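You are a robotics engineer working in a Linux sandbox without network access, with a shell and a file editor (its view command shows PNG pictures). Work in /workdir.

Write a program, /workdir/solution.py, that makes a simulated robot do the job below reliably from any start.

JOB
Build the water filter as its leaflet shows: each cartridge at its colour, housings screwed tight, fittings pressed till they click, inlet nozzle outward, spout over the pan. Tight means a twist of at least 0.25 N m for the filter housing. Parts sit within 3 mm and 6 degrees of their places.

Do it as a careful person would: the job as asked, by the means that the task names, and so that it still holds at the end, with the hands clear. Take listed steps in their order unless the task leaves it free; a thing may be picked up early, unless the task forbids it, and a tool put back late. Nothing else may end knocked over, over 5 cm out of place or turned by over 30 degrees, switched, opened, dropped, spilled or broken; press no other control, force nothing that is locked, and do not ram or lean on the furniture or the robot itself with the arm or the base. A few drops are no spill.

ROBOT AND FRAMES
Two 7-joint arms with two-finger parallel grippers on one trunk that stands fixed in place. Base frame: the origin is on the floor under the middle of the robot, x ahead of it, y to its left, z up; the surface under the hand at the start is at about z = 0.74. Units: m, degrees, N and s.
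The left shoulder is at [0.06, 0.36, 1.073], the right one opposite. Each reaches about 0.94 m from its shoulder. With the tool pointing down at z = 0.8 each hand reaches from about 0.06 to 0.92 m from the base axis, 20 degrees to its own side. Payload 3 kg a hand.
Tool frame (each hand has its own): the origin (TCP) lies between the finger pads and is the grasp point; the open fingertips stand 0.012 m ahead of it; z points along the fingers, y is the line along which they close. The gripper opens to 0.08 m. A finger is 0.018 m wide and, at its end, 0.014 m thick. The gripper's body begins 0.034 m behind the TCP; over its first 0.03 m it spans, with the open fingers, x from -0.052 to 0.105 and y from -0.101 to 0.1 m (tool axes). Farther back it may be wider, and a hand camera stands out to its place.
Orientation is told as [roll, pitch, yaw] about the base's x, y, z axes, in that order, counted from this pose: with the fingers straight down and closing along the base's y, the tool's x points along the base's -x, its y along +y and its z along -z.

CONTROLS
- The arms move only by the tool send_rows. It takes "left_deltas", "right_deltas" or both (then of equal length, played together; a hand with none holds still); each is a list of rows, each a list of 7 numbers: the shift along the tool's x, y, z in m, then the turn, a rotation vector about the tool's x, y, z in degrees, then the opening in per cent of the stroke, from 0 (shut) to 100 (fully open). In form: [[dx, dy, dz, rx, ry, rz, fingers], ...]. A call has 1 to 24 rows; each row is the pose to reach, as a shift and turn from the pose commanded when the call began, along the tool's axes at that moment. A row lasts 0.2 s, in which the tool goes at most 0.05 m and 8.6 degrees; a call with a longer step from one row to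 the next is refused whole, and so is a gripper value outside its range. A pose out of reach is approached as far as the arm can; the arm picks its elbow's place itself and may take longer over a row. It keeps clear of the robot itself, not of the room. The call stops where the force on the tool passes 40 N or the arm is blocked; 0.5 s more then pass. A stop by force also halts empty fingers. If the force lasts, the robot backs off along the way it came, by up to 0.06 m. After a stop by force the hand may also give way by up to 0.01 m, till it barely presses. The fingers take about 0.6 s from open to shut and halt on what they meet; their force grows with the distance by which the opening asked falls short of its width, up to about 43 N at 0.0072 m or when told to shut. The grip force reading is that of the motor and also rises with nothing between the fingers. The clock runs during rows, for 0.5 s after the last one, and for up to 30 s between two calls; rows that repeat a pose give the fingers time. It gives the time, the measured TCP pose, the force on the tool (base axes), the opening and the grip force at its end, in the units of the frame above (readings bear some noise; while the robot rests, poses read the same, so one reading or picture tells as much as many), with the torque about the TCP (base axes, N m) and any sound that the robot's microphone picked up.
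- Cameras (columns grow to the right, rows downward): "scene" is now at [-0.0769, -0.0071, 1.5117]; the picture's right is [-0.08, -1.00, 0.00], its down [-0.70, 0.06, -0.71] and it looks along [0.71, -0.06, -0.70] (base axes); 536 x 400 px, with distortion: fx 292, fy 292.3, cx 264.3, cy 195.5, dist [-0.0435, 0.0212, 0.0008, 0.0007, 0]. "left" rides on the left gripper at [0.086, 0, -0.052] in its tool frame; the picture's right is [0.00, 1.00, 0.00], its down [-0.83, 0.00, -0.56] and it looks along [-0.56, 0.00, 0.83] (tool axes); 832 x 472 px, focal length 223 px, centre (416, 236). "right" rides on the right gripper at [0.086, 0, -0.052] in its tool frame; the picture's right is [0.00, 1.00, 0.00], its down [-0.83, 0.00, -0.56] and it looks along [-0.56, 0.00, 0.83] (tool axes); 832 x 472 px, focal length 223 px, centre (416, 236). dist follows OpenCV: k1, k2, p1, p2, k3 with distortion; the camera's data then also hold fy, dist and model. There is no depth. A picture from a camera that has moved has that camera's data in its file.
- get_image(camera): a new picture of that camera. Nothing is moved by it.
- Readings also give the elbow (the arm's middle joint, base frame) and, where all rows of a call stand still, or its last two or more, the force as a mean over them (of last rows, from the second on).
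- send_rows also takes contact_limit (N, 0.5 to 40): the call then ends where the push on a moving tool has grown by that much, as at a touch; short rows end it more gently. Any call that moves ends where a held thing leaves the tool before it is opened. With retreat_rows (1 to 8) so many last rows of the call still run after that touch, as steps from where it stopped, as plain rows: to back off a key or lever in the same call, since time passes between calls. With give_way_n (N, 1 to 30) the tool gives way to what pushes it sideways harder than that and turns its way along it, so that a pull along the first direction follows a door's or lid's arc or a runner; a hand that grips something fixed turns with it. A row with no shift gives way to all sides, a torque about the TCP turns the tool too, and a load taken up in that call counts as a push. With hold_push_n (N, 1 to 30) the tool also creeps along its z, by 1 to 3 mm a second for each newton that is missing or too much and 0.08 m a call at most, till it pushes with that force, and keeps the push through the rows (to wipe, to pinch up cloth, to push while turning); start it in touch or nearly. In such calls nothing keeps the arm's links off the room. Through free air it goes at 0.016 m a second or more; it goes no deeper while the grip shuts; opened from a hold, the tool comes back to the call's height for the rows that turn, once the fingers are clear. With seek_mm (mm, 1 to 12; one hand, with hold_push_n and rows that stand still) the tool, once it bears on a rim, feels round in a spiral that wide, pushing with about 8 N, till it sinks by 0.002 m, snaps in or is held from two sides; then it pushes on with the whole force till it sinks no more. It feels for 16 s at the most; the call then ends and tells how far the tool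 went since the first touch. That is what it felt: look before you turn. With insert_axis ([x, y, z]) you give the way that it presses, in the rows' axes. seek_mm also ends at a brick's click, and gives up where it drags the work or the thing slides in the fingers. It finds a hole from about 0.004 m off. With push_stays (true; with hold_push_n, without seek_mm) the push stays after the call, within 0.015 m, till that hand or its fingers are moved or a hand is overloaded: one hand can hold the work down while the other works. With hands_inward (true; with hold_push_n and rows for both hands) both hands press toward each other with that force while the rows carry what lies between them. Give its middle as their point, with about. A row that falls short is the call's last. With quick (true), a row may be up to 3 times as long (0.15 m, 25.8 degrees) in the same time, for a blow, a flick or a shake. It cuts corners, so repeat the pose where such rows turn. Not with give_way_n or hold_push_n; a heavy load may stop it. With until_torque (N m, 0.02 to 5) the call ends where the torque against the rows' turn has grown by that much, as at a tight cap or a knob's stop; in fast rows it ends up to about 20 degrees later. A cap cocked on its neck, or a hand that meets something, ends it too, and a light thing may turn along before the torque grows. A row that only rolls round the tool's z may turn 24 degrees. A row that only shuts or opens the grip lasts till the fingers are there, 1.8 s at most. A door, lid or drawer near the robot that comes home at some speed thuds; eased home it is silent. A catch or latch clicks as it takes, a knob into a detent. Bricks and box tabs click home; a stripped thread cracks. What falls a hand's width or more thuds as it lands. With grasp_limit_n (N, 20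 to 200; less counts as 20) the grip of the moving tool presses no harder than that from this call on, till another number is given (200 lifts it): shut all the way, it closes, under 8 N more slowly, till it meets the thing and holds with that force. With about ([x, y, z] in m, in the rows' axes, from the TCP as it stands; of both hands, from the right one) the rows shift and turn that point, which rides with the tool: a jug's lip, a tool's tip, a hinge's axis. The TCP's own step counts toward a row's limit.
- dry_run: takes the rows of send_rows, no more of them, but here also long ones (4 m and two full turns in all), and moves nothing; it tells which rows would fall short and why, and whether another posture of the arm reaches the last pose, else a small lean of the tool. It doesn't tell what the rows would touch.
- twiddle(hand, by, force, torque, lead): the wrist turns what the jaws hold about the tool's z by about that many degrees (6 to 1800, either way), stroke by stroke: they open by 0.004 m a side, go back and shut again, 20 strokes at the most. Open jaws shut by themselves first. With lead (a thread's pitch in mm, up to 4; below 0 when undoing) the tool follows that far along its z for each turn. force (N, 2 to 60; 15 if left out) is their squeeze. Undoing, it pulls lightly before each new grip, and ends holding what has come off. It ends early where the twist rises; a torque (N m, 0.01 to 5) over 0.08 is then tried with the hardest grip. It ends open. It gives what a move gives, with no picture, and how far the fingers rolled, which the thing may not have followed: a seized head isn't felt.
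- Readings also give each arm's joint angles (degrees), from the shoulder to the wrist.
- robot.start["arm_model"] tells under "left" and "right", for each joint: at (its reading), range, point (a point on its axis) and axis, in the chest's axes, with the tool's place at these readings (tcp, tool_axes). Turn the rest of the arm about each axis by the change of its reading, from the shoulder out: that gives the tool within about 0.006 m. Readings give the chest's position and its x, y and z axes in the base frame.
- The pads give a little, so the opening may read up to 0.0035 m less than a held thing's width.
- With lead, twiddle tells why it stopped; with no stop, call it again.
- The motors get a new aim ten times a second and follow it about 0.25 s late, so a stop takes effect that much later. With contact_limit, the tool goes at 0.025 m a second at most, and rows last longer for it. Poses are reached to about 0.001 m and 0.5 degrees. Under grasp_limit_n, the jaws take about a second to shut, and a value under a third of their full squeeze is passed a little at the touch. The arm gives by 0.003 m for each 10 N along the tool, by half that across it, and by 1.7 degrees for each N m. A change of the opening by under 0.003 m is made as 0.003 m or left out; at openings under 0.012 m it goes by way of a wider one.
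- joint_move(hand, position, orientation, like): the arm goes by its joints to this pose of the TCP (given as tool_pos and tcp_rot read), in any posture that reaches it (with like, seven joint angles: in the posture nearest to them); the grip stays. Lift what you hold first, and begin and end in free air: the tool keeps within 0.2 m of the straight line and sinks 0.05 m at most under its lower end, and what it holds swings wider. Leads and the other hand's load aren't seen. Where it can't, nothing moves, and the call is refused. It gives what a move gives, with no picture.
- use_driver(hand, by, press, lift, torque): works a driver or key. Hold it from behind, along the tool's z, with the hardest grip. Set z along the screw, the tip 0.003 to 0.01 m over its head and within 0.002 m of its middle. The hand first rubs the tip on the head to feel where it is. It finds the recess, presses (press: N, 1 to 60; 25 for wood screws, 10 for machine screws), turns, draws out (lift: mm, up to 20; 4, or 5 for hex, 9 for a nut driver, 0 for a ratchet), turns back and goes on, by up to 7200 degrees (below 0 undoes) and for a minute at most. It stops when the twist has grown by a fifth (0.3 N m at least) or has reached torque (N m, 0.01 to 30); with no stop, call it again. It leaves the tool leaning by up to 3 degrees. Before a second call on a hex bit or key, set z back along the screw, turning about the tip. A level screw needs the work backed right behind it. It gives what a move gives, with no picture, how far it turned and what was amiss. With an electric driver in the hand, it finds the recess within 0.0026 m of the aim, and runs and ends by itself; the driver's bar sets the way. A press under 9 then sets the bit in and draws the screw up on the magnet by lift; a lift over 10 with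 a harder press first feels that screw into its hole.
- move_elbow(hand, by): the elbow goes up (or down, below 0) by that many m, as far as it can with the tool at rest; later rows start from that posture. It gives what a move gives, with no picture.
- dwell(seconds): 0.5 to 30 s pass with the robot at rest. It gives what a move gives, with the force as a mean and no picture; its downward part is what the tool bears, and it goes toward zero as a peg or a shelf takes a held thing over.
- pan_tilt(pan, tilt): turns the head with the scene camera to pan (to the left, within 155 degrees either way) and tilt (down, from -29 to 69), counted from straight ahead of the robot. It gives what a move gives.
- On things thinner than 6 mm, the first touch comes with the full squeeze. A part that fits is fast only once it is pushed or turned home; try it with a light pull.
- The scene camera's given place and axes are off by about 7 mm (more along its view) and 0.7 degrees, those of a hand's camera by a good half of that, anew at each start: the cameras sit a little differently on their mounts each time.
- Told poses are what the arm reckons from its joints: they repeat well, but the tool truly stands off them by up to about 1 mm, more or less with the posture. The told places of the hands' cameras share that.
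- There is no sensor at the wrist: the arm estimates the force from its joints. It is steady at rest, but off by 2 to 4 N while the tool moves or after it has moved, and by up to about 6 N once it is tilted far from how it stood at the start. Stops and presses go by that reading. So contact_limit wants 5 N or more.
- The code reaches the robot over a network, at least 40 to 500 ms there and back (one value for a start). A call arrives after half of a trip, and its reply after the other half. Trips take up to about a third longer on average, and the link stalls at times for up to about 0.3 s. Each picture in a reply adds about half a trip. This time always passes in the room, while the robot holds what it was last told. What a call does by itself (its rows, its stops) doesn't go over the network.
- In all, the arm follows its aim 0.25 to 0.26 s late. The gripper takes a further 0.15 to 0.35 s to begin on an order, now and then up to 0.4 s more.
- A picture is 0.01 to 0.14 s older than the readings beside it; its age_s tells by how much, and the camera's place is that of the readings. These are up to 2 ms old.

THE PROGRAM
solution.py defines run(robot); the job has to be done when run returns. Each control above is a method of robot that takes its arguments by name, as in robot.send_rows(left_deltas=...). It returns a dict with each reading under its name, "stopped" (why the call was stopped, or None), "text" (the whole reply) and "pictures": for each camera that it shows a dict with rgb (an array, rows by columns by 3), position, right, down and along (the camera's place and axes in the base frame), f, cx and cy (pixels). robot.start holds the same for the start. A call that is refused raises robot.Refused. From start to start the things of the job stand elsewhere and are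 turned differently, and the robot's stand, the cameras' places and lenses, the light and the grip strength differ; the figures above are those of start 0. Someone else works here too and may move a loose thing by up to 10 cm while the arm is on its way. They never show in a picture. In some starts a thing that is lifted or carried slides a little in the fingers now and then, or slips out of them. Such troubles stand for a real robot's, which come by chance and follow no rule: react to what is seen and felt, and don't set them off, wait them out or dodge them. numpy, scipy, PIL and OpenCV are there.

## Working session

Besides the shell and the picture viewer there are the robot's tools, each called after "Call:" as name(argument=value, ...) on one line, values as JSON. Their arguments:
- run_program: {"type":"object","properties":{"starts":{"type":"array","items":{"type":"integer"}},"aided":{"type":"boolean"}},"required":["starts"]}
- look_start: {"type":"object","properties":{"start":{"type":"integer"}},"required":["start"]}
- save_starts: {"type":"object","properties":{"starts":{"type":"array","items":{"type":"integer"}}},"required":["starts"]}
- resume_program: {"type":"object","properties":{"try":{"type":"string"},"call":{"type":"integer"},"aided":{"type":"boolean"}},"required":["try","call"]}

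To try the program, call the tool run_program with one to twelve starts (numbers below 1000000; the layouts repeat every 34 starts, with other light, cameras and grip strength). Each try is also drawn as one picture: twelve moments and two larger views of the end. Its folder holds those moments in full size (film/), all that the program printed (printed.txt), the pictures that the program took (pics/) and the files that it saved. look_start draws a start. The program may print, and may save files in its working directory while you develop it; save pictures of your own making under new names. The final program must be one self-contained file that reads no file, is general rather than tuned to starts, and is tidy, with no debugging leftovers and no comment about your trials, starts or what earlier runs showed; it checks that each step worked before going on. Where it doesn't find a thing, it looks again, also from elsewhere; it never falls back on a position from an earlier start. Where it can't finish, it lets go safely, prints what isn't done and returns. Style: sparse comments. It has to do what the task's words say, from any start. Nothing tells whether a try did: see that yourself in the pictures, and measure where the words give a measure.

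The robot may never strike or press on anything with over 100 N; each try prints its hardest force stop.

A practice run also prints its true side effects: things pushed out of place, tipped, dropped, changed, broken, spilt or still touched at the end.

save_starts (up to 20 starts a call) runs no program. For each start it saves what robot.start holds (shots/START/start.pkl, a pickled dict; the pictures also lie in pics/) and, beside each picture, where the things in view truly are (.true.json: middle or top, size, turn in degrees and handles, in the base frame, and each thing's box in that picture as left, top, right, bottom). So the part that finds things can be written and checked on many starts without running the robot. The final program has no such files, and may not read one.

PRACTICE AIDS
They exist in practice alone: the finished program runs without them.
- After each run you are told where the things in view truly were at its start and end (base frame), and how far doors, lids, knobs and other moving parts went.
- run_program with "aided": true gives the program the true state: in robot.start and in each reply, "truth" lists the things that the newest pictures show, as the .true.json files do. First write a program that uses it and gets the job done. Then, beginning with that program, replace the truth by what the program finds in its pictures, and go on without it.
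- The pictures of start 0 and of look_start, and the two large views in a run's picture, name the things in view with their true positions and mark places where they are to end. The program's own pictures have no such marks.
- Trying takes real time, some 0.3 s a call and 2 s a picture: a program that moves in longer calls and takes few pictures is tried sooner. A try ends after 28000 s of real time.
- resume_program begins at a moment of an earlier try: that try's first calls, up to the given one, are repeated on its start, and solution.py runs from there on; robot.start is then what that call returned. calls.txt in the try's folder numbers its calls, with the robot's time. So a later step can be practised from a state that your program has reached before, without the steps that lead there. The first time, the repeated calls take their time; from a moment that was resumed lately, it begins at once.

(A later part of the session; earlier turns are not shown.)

```bash
cd /workdir && cat src/i_job.py; cat dev/ed.py; cat dev/hooks.py
```

```text
# The leaflet's steps, and the way through them.


class Seat:
    """Where a part belongs. Counted from there in mm, it comes in from entry, is in below inside, and is let go of at hold.

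    The shut hand may sink lower than that.
    """

    def __init__(self, kind, at, z, entry, inside, snaps=False, hold=0, yaws=(0,)):
        self.kind, self.pose, self.snaps, self.yaws = kind, kind.standing(*at, z), snaps, np.array(yaws)
        self.entry, self.inside, self.hold = entry / 1e3, inside / 1e3, hold / 1e3
        self.sink = 0.015 if kind is RING else 0.0012 * snaps

    def targets(self):
        return np.vstack([self.kind.alike(pose) for pose in lifted(self.pose, self.hold) @ turn(Z, self.yaws)])

    def misfit(self, part):
        """How far a part is beside and above this seat, and by how many degrees it is askew."""
        offset = place(part.pose) - place(self.pose)
        return norm(offset[:2]), offset[2], mismatch(self.kind, self.targets(), part.pose)[1].min()

    def has(self, part):
        """Whether the part is in this seat, though maybe not home."""
        limits = 0.003 + self.kind.radius / 6, min(self.entry, 0.02), 45 if part.fast else 20
        return np.all(np.less(self.misfit(part), (0.018, 0.02, 35) if self.kind is RING else limits))

    def is_home(self, part, slack):
        if self.snaps or self.kind is HOUSING and not part.fast:
            return part.fast
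        limits = 0.0025, min(0.004, self.entry / 2), max(3, np.degrees(0.002 / self.kind.radius))
        return np.all(np.less(self.misfit(part), np.multiply(limits, slack + (part.fast and not self.hold))))


STEPS = [[Seat(LINK, (-50, 92), 782.3, 11, 5, True), Seat(LINK, (-50, 26), 782.3, 11, 5, True), Seat(SIEVE, (-50, 150), 779.5, 16, 5)],
         [Seat(STOPPER, (-50, -24), 782.3, 11, 6, True), Seat(VALVE, (-50, -66), 781.5, 12, 7.5, True), Seat(ELBOW, (-50, 150), 780, 27, 8, True)],
         [Seat(COLLAR, (45, -135), 779.5, 20, 12), Seat(KNOB, (-50, -66), 803, 13.5, 7, True), Seat(PAN, (-40, -135), 779.7, 7, 2.2)],
         [*[Seat(RING, at, 779.5, 30, 30, hold=28) for at in BOSSES], Seat(GRID, (-40, -135), 782, 17.5, 7)],
         [Seat(kind, at, 791.3, 20.5, 9) for kind, at in zip(CARTRIDGES, BOSSES)],
         [Seat(HOUSING, at, 783.5, 106, 12, hold=7.5) for at in BOSSES],
         [Seat(SPOUT, (45, -135), 782.2, 17, 4, True)]]
SPOUT_STAND = Seat(SPOUT, (154.7, -184.8), 751, 18.5, 5.5, yaws=range(0, 360, 15))
STAGES = 'direct', 'stand', 'fetch'
# How far short of lying a part may be let go of, as a slope. Slim parts tip onto their sides, and the collar onto its foot.
SLANTS = {SPOUT: (0, 0.2), COLLAR: (0.36, 0.6), **dict.fromkeys((LINK, SIEVE, STOPPER, VALVE, ELBOW), (0, 0.5))}
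PAN_FRAME = np.array([-0.04, -0.135, 0.78])
SPOTS = np.array([PAN_FRAME, *itertools.product((-0.16, -0.23), np.arange(-0.36, 0.5, 0.06), [TABLE])])


class Job(Worker):
    def where(self, part):
        return self.arm.pose @ part.pose if part.held else part.pose

    def resting(self, part, seat, poses, extra=0.0):
        """Free places on a level top for a part turned like these poses, with costs. Large parts await their turn at the sides."""
        kind, others, waits = part.kind, self.bench.known(part)[len(FIXED):], part.kind is not seat.kind
        turned = (turn(Z, np.arange(0, 360, 30))[:, None] @ frame(poses[:, :3, :3])).reshape(-1, 4, 4)
        turned = lifted(turned, 0.0003 - apply(turned, kind.cloud.points)[..., 2].min(1))
        upright, way = (abs(turned[:, 2, 2]) > 0.95).all(), norm((SPOTS - place(self.where(part)))[:, :2])
        costs = 2 * way + 3 * norm(SPOTS - place(seat.pose)) + waits * (3 * (kind in LARGE) * (abs(SPOTS[:, 1]) < 0.28) + 5 * (way < 0.08))
        costs[0] = costs.min() if upright and kind.radius < 0.036 and not waits else np.inf
        costs[distance(others + BOARD[:1], SPOTS + Z * 0.02) < min(kind.radius, 0.055) + 0.005] = np.inf
        costs += 30 * np.maximum(kind.radius + 0.04 - distance(others + ROOM[1:], SPOTS), 0)
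        best = leading(SPOTS[:, 1] > 0.03, costs, 2)
        targets = (shift(SPOTS[best])[:, None] @ turned).reshape(-1, 4, 4)
        costs = np.repeat(costs[best] - costs.min(), len(turned)) + np.resize(extra, len(targets))
        costs += 0.7 * (1 + targets[:, 0, 2]) * (not upright)
        free = kind.cloud.clearance(targets, others + BOARD[:1] + ROOM[1:]) > 0.012
        targets, costs = targets[free], costs[free]
        if upright:
            return targets, costs
        drops = 0, 0.004, 0.009, 0.016, 0.028
        return np.vstack([lifted(targets, drop) for drop in drops]), np.concatenate([costs + 270 * drop for drop in drops])

    def direct(self, part, seat, obstacles):
        """A plan that takes the part to its seat in one go."""
        plan = abs(part.pose[2, 2]) > 0.9 and Planner(part, obstacles, self.arms, 22).best(seat.targets(), 0, 3, seat.sink)
        return plan or Planner(part, obstacles, self.arms).best(seat.targets(), 0, 1, seat.sink)

    def stand(self, part, seat, obstacles):
        """A plan that stands the part up where there is room to take it from above."""
        if part.kind is SPOUT:
            return seat.kind is SPOUT and not SPOUT_STAND.has(part) and self.direct(part, SPOUT_STAND, obstacles)
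        goals = self.resting(part, seat, np.array([SAME, turn(X, 180)][:1 + part.kind.ends]))
        plan = abs(part.pose[2, 2]) > 0.9 and Planner(part, obstacles, self.arms, 22).best(*goals)
        return plan or Planner(part, obstacles, self.arms).best(*goals)

    def fetch(self, part, seat, obstacles):
        """A plan that lays the part on its side on the front of the table, or so nearly that it tips over by itself."""
        kind, up = part.kind, part.pose[2, :3]
        if abs(up[2]) > 0.7:
            sides = kind.flats if kind.turns else circle(1, 1, 8)
            poses = np.array([swing(unit(side + slant * (Z if kind is COLLAR else up)), Z)
                              for slant in SLANTS.get(kind, (0,)) for side in sides])
            extra = 3 * abs(poses[:, 2, 2]) + 3 * (kind is SPOUT) * (poses[:, 2, 1] > 0)
            return Planner(part, obstacles, self.arms).best(*self.resting(part, seat, poses, extra))
        goals = self.resting(part, seat, kind.levelled(part.pose)[None])
        plan = Planner(part, obstacles, self.arms, 55).best(*goals)
        if not (plan and plan.cost < 4.5):
            return Planner(part, obstacles, self.arms, 55, rough=True).best(*goals) or plan
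        return plan

    def stages(self, part, seat):
        """The stages that would bring a part on toward the seat, or out of the way if it isn't its turn."""
        upright = part.pose[2, 2] > 0.7 or part.kind.ends and part.pose[2, 2] < -0.7
        if part.kind is not seat.kind:
            return STAGES[1:] if upright or part.kind in LARGE else STAGES[2:]
        return STAGES[:1] if part.stage == 'stand' and upright else STAGES[:2] if part.stage == 'fetch' else STAGES

    def best_move(self, parts, seat, without=(), more=()):
        """A good plan of the earliest stage that has one, or else the cheapest; as if some parts were gone, or more solids there."""
        plans = []
        for k, stage in enumerate(STAGES):
            for part in (p for p in parts if stage in self.stages(p, seat)):
                plan = getattr(self, stage)(part, seat, self.bench.known(part, *without) + list(more))
                if plan:
                    plan.cost, plan.stage = plan.cost + 4 * k, stage
                    plans.append(plan)
            if any(plan.cost < 4 * k + 8 for plan in plans):
                break
        return min(plans, key=lambda plan: plan.cost, default=None)

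    def make_room(self, parts, seat, depth=0):
        """A plan that moves aside something that keeps the hand from these parts, or from the seat."""
        points = np.array([place(p.pose) + Z * 0.04 for p in parts] + [place(seat.pose)])
        near = sorted(self.bench.loose(*parts), key=lambda other: distance(other.solids(), points).min())[:6]
        if not self.best_move(parts, seat, near):
            return None
        suspects = next(([other] for other in near if self.best_move(parts, seat, [other])), near[:3])
        plan = next(filter(None, (self.best_move([other], seat) for other in suspects)), None)
        return plan or not depth and self.make_room(suspects[:1], seat, 1)

    def in_the_way(self, parts, seat):
        """Loose parts that lie on the seat, or that would be shut in behind the filter once it stands tall."""
        loose = self.bench.loose(*parts)
        yield from (p for p in loose if seat.kind.cloud.clearance(seat.pose, p.solids())[0] < 0.002)
        tall = [solid for later in STEPS[5] for solid in moved(later.pose, HOUSING.solids)]
        for part in (p for p in loose if seat.kind in CARTRIDGES and p.kind in (HOUSING, SPOUT) and p.pose[0, 3] > 0.08):
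            if abs(part.pose[1, 3]) < 0.3 and not SPOUT_STAND.has(part) and not self.best_move([part], seat, self.bench.loose(), tall):
                yield part

    def move(self, parts, seat):
        """Take one of the parts a stage nearer to the seat, or first what is in the way."""
        choices = itertools.chain(([other] for other in self.in_the_way(parts, seat)), [parts])
        plan = next(filter(None, (self.best_move(some, seat) or self.make_room(some, seat) for some in choices)), None)
        if not plan:
            for part in parts:
                part.stage = None
                self.study(part)
            raise Trouble(f"the {seat.kind.name} can't be got at")
        self.take(plan)
        plan.part.stage = plan.stage
        if plan.stage == 'direct':
            self.insert(seat)
        elif plan.stage == 'stand' and plan.part.kind is SPOUT:
            self.insert(SPOUT_STAND)
        else:
            self.set_down(*plan.goals)

    def advance(self, seat, slack):
        """Do the next thing toward filling a seat."""
        for part in self.bench.missing():
            if part.last is not None and part.pose is None:
                self.search(part)
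                part.last = None
        parts = [p for p in self.bench.loose() if p.kind is seat.kind]
        part = next((p for p in parts if seat.has(p)), None)
        if not parts:
            self.search(self.bench.missing(seat.kind)[0])
        elif not part:
            self.move(parts, seat)
        elif seat.is_home(part, slack):
            askew = self.bearing(seat, part) if seat.kind in HANDLES else 0
            if abs(askew) > 3 * slack:
                return self.swivel(seat, part, askew)
            part.seat = seat
            self.relatch(seat)
            self.review(seat)
        elif seat.kind is HOUSING and part.pushes < (4 if seat.misfit(part)[1] > 0.003 else 2):
            self.screw(seat, part)
        elif seat.kind is RING and part.pushes < 4 and seat.misfit(part)[0] > (0.003, 0.001)[part.pushes % 2] and seat.misfit(part)[1] > 0.005:
            self.centre(seat, part)
        elif part.pushes < (5 if seat.kind is RING else 2 * seat.snaps):
            self.press(seat, part)
        else:
            self.move([part], seat)

    def relatch(self, seat):
        """If a catch has popped and not clicked since, press the fittings till it does, from this seat outward."""
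        fitted = {p.seat: p for p in self.bench.placed() if p.seat and p.seat.snaps}
        unlatched = lambda: len(fitted) - sum(arm.clicks for arm in self.arms)
        covered = [VALVE] * any(other.kind is KNOB for other in fitted)
        for other in sorted(fitted, key=lambda other: norm(place(other.pose) - place(seat.pose))):
            if unlatched() > 0 and other.kind not in covered:
                try:
                    self.press(other, fitted[other])
                except Trouble:
                    self.recover(other)
        if unlatched() > 0:
            print('A catch has popped, and no fitting has clicked again.')
        self.arm.clicks += unlatched()

    def review(self, seat):
        """Before the housings go on and at the end, see that what only rests in its seat is still there."""
        kinds = CARTRIDGES if seat.kind in CARTRIDGES else [PAN, GRID] * (seat.kind is SPOUT)
        parts = [p for p in self.bench.placed() if p.seat and p.kind in kinds]
        if parts and len(parts) == len(kinds):
            middle = np.mean([place(p.pose) for p in parts], 0)
            self.audit(self.observe(middle, 0.04 * len(parts), 2, [], *parts), parts)

    def recover(self, seat=None):
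        """Put down what is held, on a stand, on a free place or else right below, and go up."""
        arm = self.arm
        for remedy in range(0 if seat else 2, 4):
            try:
                pose = arm.load and arm.load.kind.levelled(self.where(arm.load))
                if arm.load and remedy == 0 and arm.load.kind is SPOUT and pose[2, 2] > 0.7:
                    self.insert(SPOUT_STAND)
                elif arm.load and remedy == 1:
                    self.set_down(*self.resting(arm.load, seat, pose[None]))
                elif arm.load and remedy > 1:
                    arm.slide(lifted(arm.pose, TABLE - arm.pose[2, 3]), 0.004, contact_limit=5)
                    self.release().lose()
                if not arm.load:
                    return arm.escape(self.obstacles())
            except Trouble:
                continue

    def reconsider(self, seat, thorough):
        """After repeated trouble, look afresh at the loose parts round the seat, or at all of them."""
        self.park()
        for part in self.bench.loose():
            if thorough:
                part.lose()
            elif norm(place(part.pose) - place(seat.pose)) < part.kind.radius + 0.07:
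                self.study(part)
        if thorough:
            self.bench.take_stock(self.survey())

    def empty_seats(self):
        """The seats that are still to be filled, step by step."""
        filled = [part.seat for part in self.bench.parts]
        return list(filter(None, ([seat for seat in step if seat not in filled] for step in STEPS)))

    def build(self):
        tries, troubles = collections.Counter(), collections.Counter()
        while self.empty_seats():
            seat = min(self.empty_seats()[0], key=lambda seat: tries[seat] // 12)
            tries[seat] += 1
            if tries[seat] > 36:
                raise Trouble(f"the {seat.kind.name} can't be fitted")
            try:
                if troubles[seat] >= 4:
                    troubles[seat] = 0
                    self.reconsider(seat, tries[seat] > 10)
                self.advance(seat, 1 + max(tries[seat] - 5, 0) / 12)
            except (Trouble, ValueError):
                troubles[seat] += 1
                self.recover(seat)


def run(robot):
    job = Job(robot)
    try:
        job.begin(robot)
        job.build()
    except Trouble as trouble:
        print('Stopped:', trouble)
    finally:
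        job.recover()
    try:
        job.park()
    except Trouble:
        print("The arm couldn't be drawn back.")
    if job.empty_seats():
        print('Not fitted:', ', '.join(seat.kind.name for step in job.empty_seats() for seat in step))
def sub(p, a, b, n=1):
    p='/workdir/src/'+p if '/' not in p else p
    s=open(p).read(); assert s.count(a)>=1, (p,a[:60]); open(p,'w').write(s.replace(a,b,n))
def span(p, a, b, new):
    p='/workdir/src/'+p if '/' not in p else p
    s=open(p).read(); i=s.index(a); j=s.index(b,i) if b else len(s); open(p,'w').write(s[:i]+new+s[j:])


# ---- development hooks (not part of the solution) ----
import pickle, time as _time, traceback as _tb, io as _io, os as _os
LOG = open('log.txt', 'w')
_S = dict(calls=0, t='0', views=0, t0=_time.time(), note='', ck=0)
KINDS = {k.name: k for k in LARGE + SMALL}
SEATS = [s for step in STEPS for s in step]
def log(*a):
    LOG.write(' '.join(str(x) for x in a) + '\n'); LOG.flush()
def mm(T): return '(%.1f %.1f %.1f)' % tuple(place(T) * 1e3)
def tilt(T): return '%.0f' % angle(T[:3, 2], Z)
def clock(): return f"[c{_S['calls']} t{_S['t']} r{_time.time() - _S['t0']:.0f} u{_time.process_time():.0f}]"
class _Robot:
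    def __init__(s, robot): s.r, s.start, s.Refused = robot, robot.start, robot.Refused
    def __getattr__(s, name):
        def f(**k):
            out = getattr(s.r, name)(**k); _S['calls'] += 1; _S['t'] = out.get('time_s', _S['t']); _S['reply'] = out; return out
        return f
def wrap(cls, name):
    def deco(f):
        old = getattr(cls, name); setattr(cls, name, lambda *a, **k: f(old, *a, **k))
    return deco
@wrap(Arm, 'call')
def _(old, self, control, aim=None, **k):
    try:
        return old(self, control, aim, **k)
    finally:
        keep = [l for l in self.text.split('\n') if l.strip() and not (l.startswith(('left_', 'right_', 'chest', 'head', 'time_s')) or 'joints allow' in l or 'stops so far' in l)]
        keep = [l.replace('the force on the tool changed by as much as was asked', 'touch').split('; the commanded pose')[0] for l in keep]
        o = {a: b for a, b in k.items() if not a.endswith('deltas') and a not in ('hand', 'position', 'orientation', 'like', 'seconds')}
        e = f" dq={np.abs(np.degrees(self.q) - k['like']).max():.0f}" if control == 'joint_move' else ''
        log(f"    c{_S['calls']} {_S['t']} {self.side[0]} {control[:5]} {o or ''} p={mm(self.pose)} F={np.round(_S['reply'].get(self.side + '_contact_force', 0)).tolist()} gap={self.gap * 1e3:.1f}{e} {'! ' + str(keep) if keep else ''}")
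@wrap(Arm, 'look')
def _(old, arm):
    v = old(arm); _S['views'] += 1; v.n = _S['views']
    d = dict(png=cv2.imencode('.png', v.rgb)[1], lens=v.lens, tool=v.tool, gap=v.gap, anchor=arm.anchor, mount=arm.mount, balance=arm.balance, side=arm.side,
             parts=[(p.kind.name, p.pose, p.held) for p in _S['job'].bench.parts], truth=_S['reply'].get('truth'), call=_S['calls'])
    pickle.dump(d, open(f'v{v.n:03d}.pkl', 'wb')); return v
@wrap(Arm, 'lower')
def _(old, arm, goal, force):
    h = old(arm, goal, force); log(f'   lower {force} N -> {h * 1e3:.1f} clicks {arm.clicks} xy {((place(arm.pose) - place(goal))[:2] * 1e3).round(1)}'); return h
@wrap(Search, 'best')
def _(old, s, *a):
    f = _S['found'] = old(s, *a); return f
@wrap(Search, 'refine')
def _(old, s, *a, **k):
    f = old(s, *a, **k); _S.setdefault('refined', []).append((s.kind, f)); del _S['refined'][:-24]; return f
def sight(f): return f'q {f.quality:.2f} e {f.edges:.2f} f {f.fill:.2f} s {f.seen:.1f} lead {f.lead:.2f}' if f else 'none'
@wrap(Lookout, 'locate')
def _(old, job, part, views, resting):
    b = part.pose; ok = old(job, part, views, resting)
    log(f"  LOCATE v{[v.n for v in views]} {part.kind.name} {mm(b)} -> {mm(part.pose) + ' tilt ' + tilt(part.pose) + ' turn %.1f' % mismatch(part.kind, b, part.pose)[1] if ok else 'LOST'} {sight(_S['found'])}")
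    return ok
@wrap(Lookout, 'inspect')
def _(old, job, *r):
    part = job.arm.load; b = part.pose; _S['refined'] = []
    try: return old(job, *r)
    finally:
        if part.held:
            T = job.arm.pose @ part.pose; fs = [f for _, f in _S['refined']]; k = int(np.argmin([abs(f.pose - T).max() for f in fs])) if fs else 0
            log(f"  INHAND v{_S['views']} {mm(b)} d {((place(part.pose) - place(b)) * 1e3).round(1)} r {np.degrees(rotvec(part.pose @ inverse(b))).round(1)} #{k} {sight(fs[k]) if fs else ''}")
@wrap(Lookout, 'bearing')
def _(old, job, seat, part):
    _S['refined'] = []; a = old(job, seat, part); f = next(f for _, f in _S['refined'] if f.pose is part.pose)
    log(f"  BEARING v{_S['views']} {part.kind.name} {a:.1f} {mm(part.pose)} tilt {angle(part.pose[:3, 2], Z):.1f} {sight(f)}"); return a
@wrap(Lookout, 'audit')
def _(old, job, views, parts):
    _S['refined'] = []
    try: old(job, views, parts)
    finally: log(f'   audit v{views[0].n}', *[f'{k.name[:4]} {f.edges:.2f}/{f.fill:.2f}/{f.seen:.1f}' for k, f in _S['refined']])
_align = align
def align(*a):
    x, e = _align(*a); _S['align'] = (x, e); return x, e
@wrap(Lookout, 'register')
def _(old, job, views, point):
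    d = job.arm.datum; old(job, views, point); x, e = _S['align']; a = job.arm
    log(f"   register {((apply(d @ inverse(a.anchor), point) - point)[:2] * 1e3).round(1)} {rotvec(d @ inverse(a.anchor))[2] * 1e3:.1f} n {len(e)} e {e.mean() if len(e) else 0:.2f}{' SLID' if a.datum is not d else ''}")
_calibrate = calibrate
def calibrate(arm, views):
    e = _calibrate(arm, views); log('CALIBRATE', arm.side, len(views), round(e, 2), mm(inverse(arm.anchor))); return e
@wrap(Bench, 'sweep')
def _(old, bench, kind, views, *a):
    was = bench.missing(kind); old(bench, kind, views, *a)
    for p in was:
        if p.pose is not None: log(f"  FOUND {kind.name} {mm(p.pose)} tilt {tilt(p.pose)} az {np.degrees(np.arctan2(p.pose[1, 2], p.pose[0, 2])):.0f} least {a[-1]} last {sight(_S['found'])}")
def show(pl): return f'{pl.cost:.1f} {pl.arm.side[0]} w{pl.width * 1e3:.0f}+{(pl.gap - pl.width) * 1e3:.0f} lean {angle((pl.part.pose @ pl.tool)[:3, 2], -Z):.0f}' if pl else 'none'
for _n in ('direct', 'stand', 'fetch'):
    @wrap(Job, _n)
    def _(old, job, part, seat, obs, n=_n):
        t = _time.time(); pl = old(job, part, seat, obs); log(f"  plan {n} {part.kind.name} {mm(part.pose)} tilt {tilt(part.pose)} {'w/o' if len(obs) < len(job.bench.known(part)) else ''} {show(pl)} {_time.time() - t:.1f}s"); return pl
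for _n in ('take', 'insert', 'set_down', 'press', 'centre', 'screw', 'search', 'recover', 'make_room', 'study', 'reconsider', 'swivel'):
    @wrap(Job, _n)
    def _(old, job, *a, n=_n):
        what = f'{a[0].stage} {a[0].part.kind.name} {show(a[0])} tcp {mm(a[0].tool)}' if n == 'take' else a[0].kind.name if a and hasattr(a[0], 'kind') else ''
        log(f' {n.upper()} {what} {clock()}')
        try: return old(job, *a)
        except Trouble as e:
            if n == 'recover' or n == 'set_down': log(' trouble in', n, e)
            raise
@wrap(Worker, 'carry')
def _(old, job, *a):
    T = old(job, *a); log(f'  carried to {mm(T)} tilt {tilt(T)} lean {angle(job.arm.pose[:3, 2], -Z):.0f} {clock()}'); return T
def _state(job):
    parts = job.bench.parts; plain = lambda o: {k: v for k, v in vars(o).items() if k not in ('robot', 'kind', 'load', 'seat', 'studied')}
    return dict(arms=[plain(a) for a in job.arms], arm=job.arms.index(job.arm), parts=[plain(p) for p in parts], views=_S['views'], calls=_S['calls'],
                done={SEATS.index(p.seat): k for k, p in enumerate(parts) if p.seat}, start=_S['start'])
def restore(job, d):
    parts = job.bench.parts
    for a, s in zip(job.arms, d['arms']): vars(a).update({'datum': s['anchor'], **s})
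    for p, s in zip(parts, d['parts']): vars(p).update(s, studied=[])
    job.arm = job.arms[d['arm']]
    for k, v in d['done'].items(): parts[v].seat = SEATS[k]
    _S['views'], _S['calls'] = d['views'], d['calls']
@wrap(Job, 'advance')
def _(old, job, seat, slack):
    if not job.arm.load: pickle.dump(_state(job), open(f"ck{_S['calls']:04d}.pkl", 'wb'))
    log(f'== {seat.kind.name} {mm(seat.pose)} {clock()}')
    if _S['calls'] > LIMIT or _time.time() - _S['t0'] > REAL or SEATS.index(seat) >= STOP: raise KeyboardInterrupt
    try:
        old(job, seat, slack); part = next((p for p in job.bench.parts if p.seat is seat), None)
    except (Trouble, ValueError) as e:
        log(' TROUBLE', e if isinstance(e, Trouble) else _tb.format_exc()); _S['troubles'] = _S.get('troubles', 0) + 1
        if _S['troubles'] > TROUBLES: raise KeyboardInterrupt
        raise
    if part: log(f'DONE {seat.kind.name} off {((place(part.pose) - place(seat.pose)) * 1e3).round(1)} turn {mismatch(seat.kind, seat.pose, part.pose)[1]:.1f} {clock()}')
@wrap(Lookout, 'begin')
def _(old, job, robot):
    _S['job'] = job
    restore(job, _S['resume']) if RESUME else old(job, robot)
    log('MISSING', [p.kind.name for p in job.bench.missing()], clock())
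RESUME, LIMIT, REAL, STOP, TROUBLES = None, 4000, 9000, 99, 12
_run = run
def run(robot):
    r = _S['robot'] = _Robot(robot)
    if RESUME:
        _S['resume'] = pickle.load(open(RESUME, 'rb')); r.start = _S['resume']['start']
    _S['start'] = {**r.start, 'pictures': {k: {a: b for a, b in v.items() if a != 'rgb'} for k, v in r.start['pictures'].items()}}
    try: _run(r)
    except KeyboardInterrupt: log('CUT SHORT'); print('cut short')
    except Exception: log(_tb.format_exc()); print('exception')
    log('END', clock())
```

```bash
cd /workdir && awk 'length($0)>120' src/*.py | wc -l; awk 'length($0)>130' src/*.py | wc -l; awk 'length($0)>130 {print FILENAME": "FNR": "$0}' src/*.py; diff -r src /tmp/src_036 && echo same
```

```text
96
41
src/b_models.py: 75:     def __init__(self, name, solids, grips=(), key='', turns=0, ends=False, flats=(X, -X), upright=0.0, homes=(), tips=(), look=()):
src/b_models.py: 76:         self.name, self.key, self.turns, self.ends, self.flats, self.upright = name, key, turns, ends, unit(np.array(flats)), upright
src/b_models.py: 80:         self.grips, self.tips = ([(np.array(line) / 1e3 - Z * self.middle, width / 1e3, axis) for line, width, axis in g] for g in (grips, tips))
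src/b_models.py: 138: LINK = Kind('link tube', [*[post(*sizes, 'white', at=(0, y)) for y in (-18, 18) for sizes in ((0, 9, 8), (9, 29, 15.2), (29, 30.8, 11))],
src/b_models.py: 140:             [girth(9, 29, 51.2, Y), (((0, -9, 22.8), (0, 9, 22.8)), 10.2, X), *[(((0, y, 9), (0, y, 29)), 15.2, X) for y in (-18, 18)]],
src/b_models.py: 159: RING = Kind('sealing ring', [post(0, 4, 54.4, 'black', 45.2)], [wall(way, slant) for way in circle(1, 1, 24) for slant in (0, 0.33, -0.33)],
src/b_models.py: 166: CARTRIDGES = [cartridge('sediment', 'white', 'blue'), cartridge('carbon', 'black', 'white'), cartridge('mineral', 'orange', 'white')]
src/c_vision.py: 10:          'shade': (0.3, 0.015, 4.6, 0.08, 0.02, 0.3), 'metal': (0.1, 0, 4.8, 0.13, 0.03, 0.55), 'clear': (-0.08, 0.02, 4.2, 0.2, 0.04, 0.5)}
src/c_vision.py: 108:             self.maps[colour] = np.clip(np.log(chance / self.maps['known']) / 1.5, {'metal': -0.4, 'white': -0.7}.get(colour, -1), 1)
src/c_vision.py: 283:         fits = [self.refine(start, (6e-4, 6e-4, 2e-5, 0.012, 0.012, 0.1), reaches=(4, 3, 2, 1.5), pivot=pivot) for start in starts]
src/c_vision.py: 302:                 fits = [self.refine(shift(way * drop) @ pose, spread, reaches=(2.5, 2, 1.5)) for way in [-Z, sight][:1 + (drop > 0.002)]]
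src/c_vision.py: 311:                 sum((0.08 + trust) * (askew < 25) - 6 * min(off, 0.02) for off, askew in (mismatch(self.kind, pose, f.pose) for pose in given))
src/c_vision.py: 315:         """The best fit from the given poses, which have that head start, and from many rough ones; with its lead over other ways of lying."""
src/d_arm.py: 32:     """One arm. Its anchor turns the poses it tells into the frame of the filter's base, and its datum is that anchor as calibrated.
src/d_arm.py: 103:                    ((0.05, 0.083, 0.05), (0.1, 0.075, 0.048), (0.15, 0.055, 0.05), (0.2, 0.015, 0.064), (0.25, 0, 0.064), (0.31, 0, 0.07))]]
src/e_bench.py: 87:         for kinds, tries, least in ((LARGE, 1, 0.55), (LARGE, 2, 0.48), (SMALL, 2, 0.6), (SMALL, 3, 0.54), (LARGE + SMALL, 6, 0.46)):
src/f_plan.py: 69:     """Tool poses drawn back between the planes of the pads: along the fingers where those point down, else as nearly upward as can be."""
src/f_plan.py: 99:     """How to move a part: the tool's pose on it before and after closing, the width and the opening there, and where it may go."""
src/f_plan.py: 112:         for tools, costs, width, middle in holds(kind.grips + kind.tips * rough, pose, lean, 5 if rough and kind in LARGE else 15):
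src/f_plan.py: 114:                 families.append((about(middle, turn(pose[2, :3], skew)) @ tools, tools, costs + abs(skew) / 20, costs * 0 + width))
src/f_plan.py: 117:         middles, slack = np.array([frame(tools[0, :3, :3], place(tools).mean(0)) for tools, *_ in families]), 0.009 + kind.radius / 3
src/f_plan.py: 140:         self.tools, self.closed, self.widths, self.family, self.strains = tools[k], closed[k], widths[k], family[k], strains[family[k]]
src/f_plan.py: 158:             best = sorted((n for n in leading(pairs, costs, 1) if pairs[n] not in tried), key=(costs + strains[k, t]).__getitem__)[:60]
src/g_eyes.py: 5: SURVEY = {'left': [(-44, 51, 935, 0, 9), (23, 126, 969, -60, 0), (50, 301, 958, 0, 14), (128, 294, 939, -170, 34), (128, 81, 909, 180, 34)],
src/g_eyes.py: 6:           'right': [(-64, -52, 935, 0, 9), (-17, -147, 970, 60, 0), (-58, -281, 923, 0, 19), (118, -325, 950, 170, 34), (148, -122, 960, 180, 35)]}
src/g_eyes.py: 33:         return min(self.arms, key=lambda arm: max(0.76, norm(apply(arm.anchor, arm.pivots[0]) - point)) + 0.01 * (arm is not self.arm))
src/g_eyes.py: 85:         """Correct the working arm's anchor for the place it is at by the marks in view; or both for good, if the base has slid."""
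src/g_eyes.py: 95:             fit = lambda size, reaches: align(pairs, lambda x: cameras @ slid(x), (size, size, 0.001, 0.003, 0.003, 2.5 * size), reaches)
src/g_eyes.py: 216:                 self.bench.sweep(part.kind, views, BENCH if at is None else [(middle - 0.17, middle + 0.17) for middle in at], 4, least)
src/h_hands.py: 5: PROBES = np.array([(0, 0), (1.2, 0), (-1.2, 0), (0, 1.1), (0, -1.1), (2.3, 0), (-2.3, 0), *itertools.product((1.3, -1.3), repeat=2),
src/h_hands.py: 99:         """Open as wide as there is room for, and draw back the clearest way. The part's pose may be known better than by the hand."""
src/h_hands.py: 123:         """Feel for the way into the seat, round where it is seen to be; the tool's pose for the part at home, and how far above that it is."""
src/h_hands.py: 149:         """Tilt a part that sticks halfway about its lower end; the tool's pose with which it goes deepest, and how high it stays."""
src/i_job.py: 37: STEPS = [[Seat(LINK, (-50, 92), 782.3, 11, 5, True), Seat(LINK, (-50, 26), 782.3, 11, 5, True), Seat(SIEVE, (-50, 150), 779.5, 16, 5)],
src/i_job.py: 38:          [Seat(STOPPER, (-50, -24), 782.3, 11, 6, True), Seat(VALVE, (-50, -66), 781.5, 12, 7.5, True), Seat(ELBOW, (-50, 150), 780, 27, 8, True)],
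src/i_job.py: 39:          [Seat(COLLAR, (45, -135), 779.5, 20, 12), Seat(KNOB, (-50, -66), 803, 13.5, 7, True), Seat(PAN, (-40, -135), 779.7, 7, 2.2)],
src/i_job.py: 57:         """Free places on a level top for a part turned like these poses, with costs. Large parts await their turn at the sides."""
src/i_job.py: 62:         costs = 2 * way + 3 * norm(SPOTS - place(seat.pose)) + waits * (3 * (kind in LARGE) * (abs(SPOTS[:, 1]) < 0.28) + 5 * (way < 0.08))
src/i_job.py: 113:         """A good plan of the earliest stage that has one, or else the cheapest; as if some parts were gone, or more solids there."""
src/i_job.py: 141:             if abs(part.pose[1, 3]) < 0.3 and not SPOUT_STAND.has(part) and not self.best_move([part], seat, self.bench.loose(), tall):
src/i_job.py: 183:         elif seat.kind is RING and part.pushes < 4 and seat.misfit(part)[0] > (0.003, 0.001)[part.pushes % 2] and seat.misfit(part)[1] > 0.005:
same
```

```bash
cd /workdir && awk 'length($0)>120 && length($0)<=130 {print FILENAME": "FNR": "$0}' src/*.py | sed 's/^src\///'
```

```text
a_geom.py: 232:             return np.concatenate([self.clearance(poses[k:k + 3000], obstacles, cap) for k in range(0, len(poses), 3000)])
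b_models.py: 20: MOUNTS = [solid for at in BOSSES for solid in (post(780, 791.7, 42.4, 'white', at=at), post(791.7, 808, 12.7, 'white', at=at))]
b_models.py: 28:            for solid in (post(749, 760, d, 'board', at=(x, y)), block((x - 5, x + 5), (y - w, y + w), (749, 758), 'board'))]]
b_models.py: 34:         *[post(740, 822, 66, 'any', at=(x, -478)) for x in (-74, 169)], block((-900, -383), (-900, 900), (600, 739), 'black')]
b_models.py: 69:     turns is how many places round z look alike (0: all); with ends, it is the same upside down; one of flats is up when it lies.
b_models.py: 71:     tips are grips that only do for carrying it somewhere, look is its shape to the eye where the solids are too rough for that.
b_models.py: 128:     return Kind(name + ' cartridge', [post(0, 4, 32.6, caps, 14.5), post(4, 91, 32, body, 14.5), post(91, 95, 32.6, caps, 14.5)],
b_models.py: 132: ARCH = [(0, 0, 39.5), (0, 0, 122.5), (-3.5, 0, 135.5), (-13, 0, 146.5), (-26, 0, 151.2), (-62, 0, 152.5), (-74, 0, 149.5),
b_models.py: 154: PAN = Kind('drip pan', [block((-27.4, 27.4), (-25.3, 25.3), (0, 2.5), 'black'), *tray(29.7, 27.6, 2.3, (0, 18), 'black')],
c_vision.py: 24:     return cv2.remap(image, flat, None, cv2.INTER_LINEAR, borderMode=cv2.BORDER_REPLICATE).reshape(*pixels.shape[:-1], 3)
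c_vision.py: 32:         self.lens = np.array([[picture['f'], 0, picture['cx'] - 0.5], [0, picture['f'], picture['cy'] - 0.5], [0, 0, 1]])
c_vision.py: 55:         cut = front[:, None] + (back - front[:, None]) * (front[:, None, 2:] - 0.005) / (front[:, None, 2:] - back[:, 2:])
c_vision.py: 86:         self.smooth = cv2.GaussianBlur(view.rgb[self.lo[1]:self.hi[1], self.lo[0]:self.hi[0]].astype(np.float32), (0, 0), 0.7)
c_vision.py: 133:         """Visible outline points of the solids, their normals in the picture, and the offset and strength of the edge there.
c_vision.py: 212:         self.quality = (self.edges + min(self.fill, 0.4) / 4) * (self.merit > -0.15) * (self.seen > 0.3 * len(search.windows))
c_vision.py: 247:             pivots = apply(parents, self.kind.points[RANDOM.integers(len(self.kind.points), size=(len(parents), 1))])[:, 0]
c_vision.py: 255:         """Fit the outline; the spread of the pose counts along the given axes, at the pivot. Each view may be a little off."""
c_vision.py: 291:             if askew < 20 and abs(flat[2, 2]) > 0.9 and norm(place(flat) - place(home)) < 0.02 * (self.kind.turns or 0.2):
c_vision.py: 366:     """Where the filter's base stands, roughly, by matching its plan with the views laid flat; and how well it matches."""
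c_vision.py: 379:         _, match, _, (column, row) = cv2.minMaxLoc(cv2.matchTemplate(flat, plan.astype(np.float32), cv2.TM_CCOEFF_NORMED))
d_arm.py: 100:         balls = [(pivots[:, 3], 0.11), *[(head + down * t, 0.047) for t in (-0.04, 0, 0.03)], ((head + wrist) / 2, 0.052),
d_arm.py: 114:         return (norm((middles - apply(self.anchor, REST * (1, -self.sign, 1)))[..., :2]) - np.r_[radii, 0.11]).min(1) - 0.16
d_arm.py: 118:         seeds = np.radians([[0, 20, 0, 100, j5, 60, j7] for j5, j7 in ((0, -45), (60, -160), (-60, 70), (60, 70), (-60, -160))])
d_arm.py: 137:         return norm(pivots[5] - pivots[0]) - np.hypot(norm(shoulder[:, :2]) - norm(wrist[:2]), shoulder[:, 2] - wrist[2])
d_arm.py: 209:         ways = np.array([Z, Z - X * 0.4, Z - X, Z + Y * 0.5, Z - Y * 0.5, Z - X * 0.7 + Y, Z - X * 0.7 - Y, Z + X * 0.4])
d_arm.py: 227:         heights = sorted([0, *np.arange(0.8, 1.07, 0.02), 1.1, 1.15], key=lambda height: (height < least, abs(height - least)))
d_arm.py: 228:         for back, height in [(0, h) for h in heights] + list(itertools.product((0.1, 0.2, 0.3), (0.96, 1.02, 1.08, 1.15))):
d_arm.py: 291:             totals = np.nan_to_num(costs[order] + 0.5 * strain + 0.1 * abs(q - self.q).max(1), nan=np.inf, posinf=np.inf)
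e_bench.py: 13:     last is where it went missing, failed the tool poses with which it couldn't be taken, stage how it was last set down,
e_bench.py: 14:     trust how sure its way of lying is, studied the views of it from all sides, if it hasn't been touched since, pushes how
e_bench.py: 15:     often it was pressed or screwed in its seat, fast whether it was felt or heard to be home, and seat where it is fitted.
e_bench.py: 59:         """Whether a point lies in or right at a known part, its hollows included, or where a close look has shown nothing."""
f_plan.py: 7:     """Tool poses from which the camera sees a thing past the screens, and from another side than the other eyes; with costs."""
f_plan.py: 40:     """Families of tool poses, in a part's frame, that put the pads on its grips and differ in place only; with costs."""
f_plan.py: 59:                     fit = (depth.max(1) > min(0.0022, length / 5)) & (span > (min(0.0045, length / 2) if length > 0.005 else 0))
f_plan.py: 65:     return np.where(room > 0.0003, 1.5 * np.clip(1 - room / 0.003, 0, 1) ** 2 + 0.4 * np.clip(1 - room / 0.008, 0, 1), np.inf)
f_plan.py: 86:     """The least room round the hand where it puts a part: shut and pushing that much deeper, then open on its way up."""
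f_plan.py: 134:         costs, gaps = totals.min(0) + costs[k] + comfort((pose @ tools[k])[:, 2, 2]), gaps[totals.argmin(0), np.arange(len(k))]
f_plan.py: 148:         strains = 0.5 * np.minimum(*[strain[:, None] + arm.crossing(targets) for arm, strain in zip(self.arms, self.strains.T)])
f_plan.py: 176:             plans += [Plan(total, self.part, arm, postures[0], self.tools[k], self.closed[k], self.widths[k], self.gaps[k], goals)
g_eyes.py: 7: OUTSKIRTS = {'left': [(0, 470, 930, 0, 25), (-200, 400, 930, 30, 30), (-210, 200, 920, 0, 30), (-150, 30, 920, -60, 30)],
g_eyes.py: 8:              'right': [(-170, -480, 930, 0, 25), (-200, -330, 930, -30, 30), (-210, -170, 920, 0, 30), (-150, -30, 920, 60, 30)]}
g_eyes.py: 19:         return self.bench.known(*without) + [solid for arm in self.arms if arm is not self.arm for solid in arm.solids()]
g_eyes.py: 149:         fits = [search.refine(seat.pose @ turn(Z, yaw), (5e-4, 5e-4, 5e-4, 0.005, 0.005, 0.1)) for yaw in range(-40, 41, 5)]
g_eyes.py: 171:         """Fit the held part in the fingers. One view hardly tells depth, so the likely ways for it to move come first."""
g_eyes.py: 192:                 if other.edges - doubt(other.pose) > best.edges - doubt(best.pose) + 0.06 and other.fill > best.fill - 0.1:
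h_hands.py: 9: # For pressing from above: the opening on the way down, the opening at work, and how far below the part's top the fingertips are.
h_hands.py: 136:                     if height < 0.003 or arm.clicks > clicks or force > 10 and height > seat.entry - 0.003 and tool[2, 2] > -0.85:
h_hands.py: 187:         """Press a part home from above: a link on both caps, the valve and a ring on their shoulders, the spout by its pipe."""
h_hands.py: 207:         """Turn the elbow or the spout back by that many degrees in its socket. Its catch pops, and should click again."""
i_job.py: 7:     """Where a part belongs. Counted from there in mm, it comes in from entry, is in below inside, and is let go of at hold.
i_job.py: 46: # How far short of lying a part may be let go of, as a slope. Slim parts tip onto their sides, and the collar onto its foot.
i_job.py: 75:         return np.vstack([lifted(targets, drop) for drop in drops]), np.concatenate([costs + 270 * drop for drop in drops])
i_job.py: 79:         plan = abs(part.pose[2, 2]) > 0.9 and Planner(part, obstacles, self.arms, 22).best(seat.targets(), 0, 3, seat.sink)
i_job.py: 140:         for part in (p for p in loose if seat.kind in CARTRIDGES and p.kind in (HOUSING, SPOUT) and p.pose[0, 3] > 0.08):
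```

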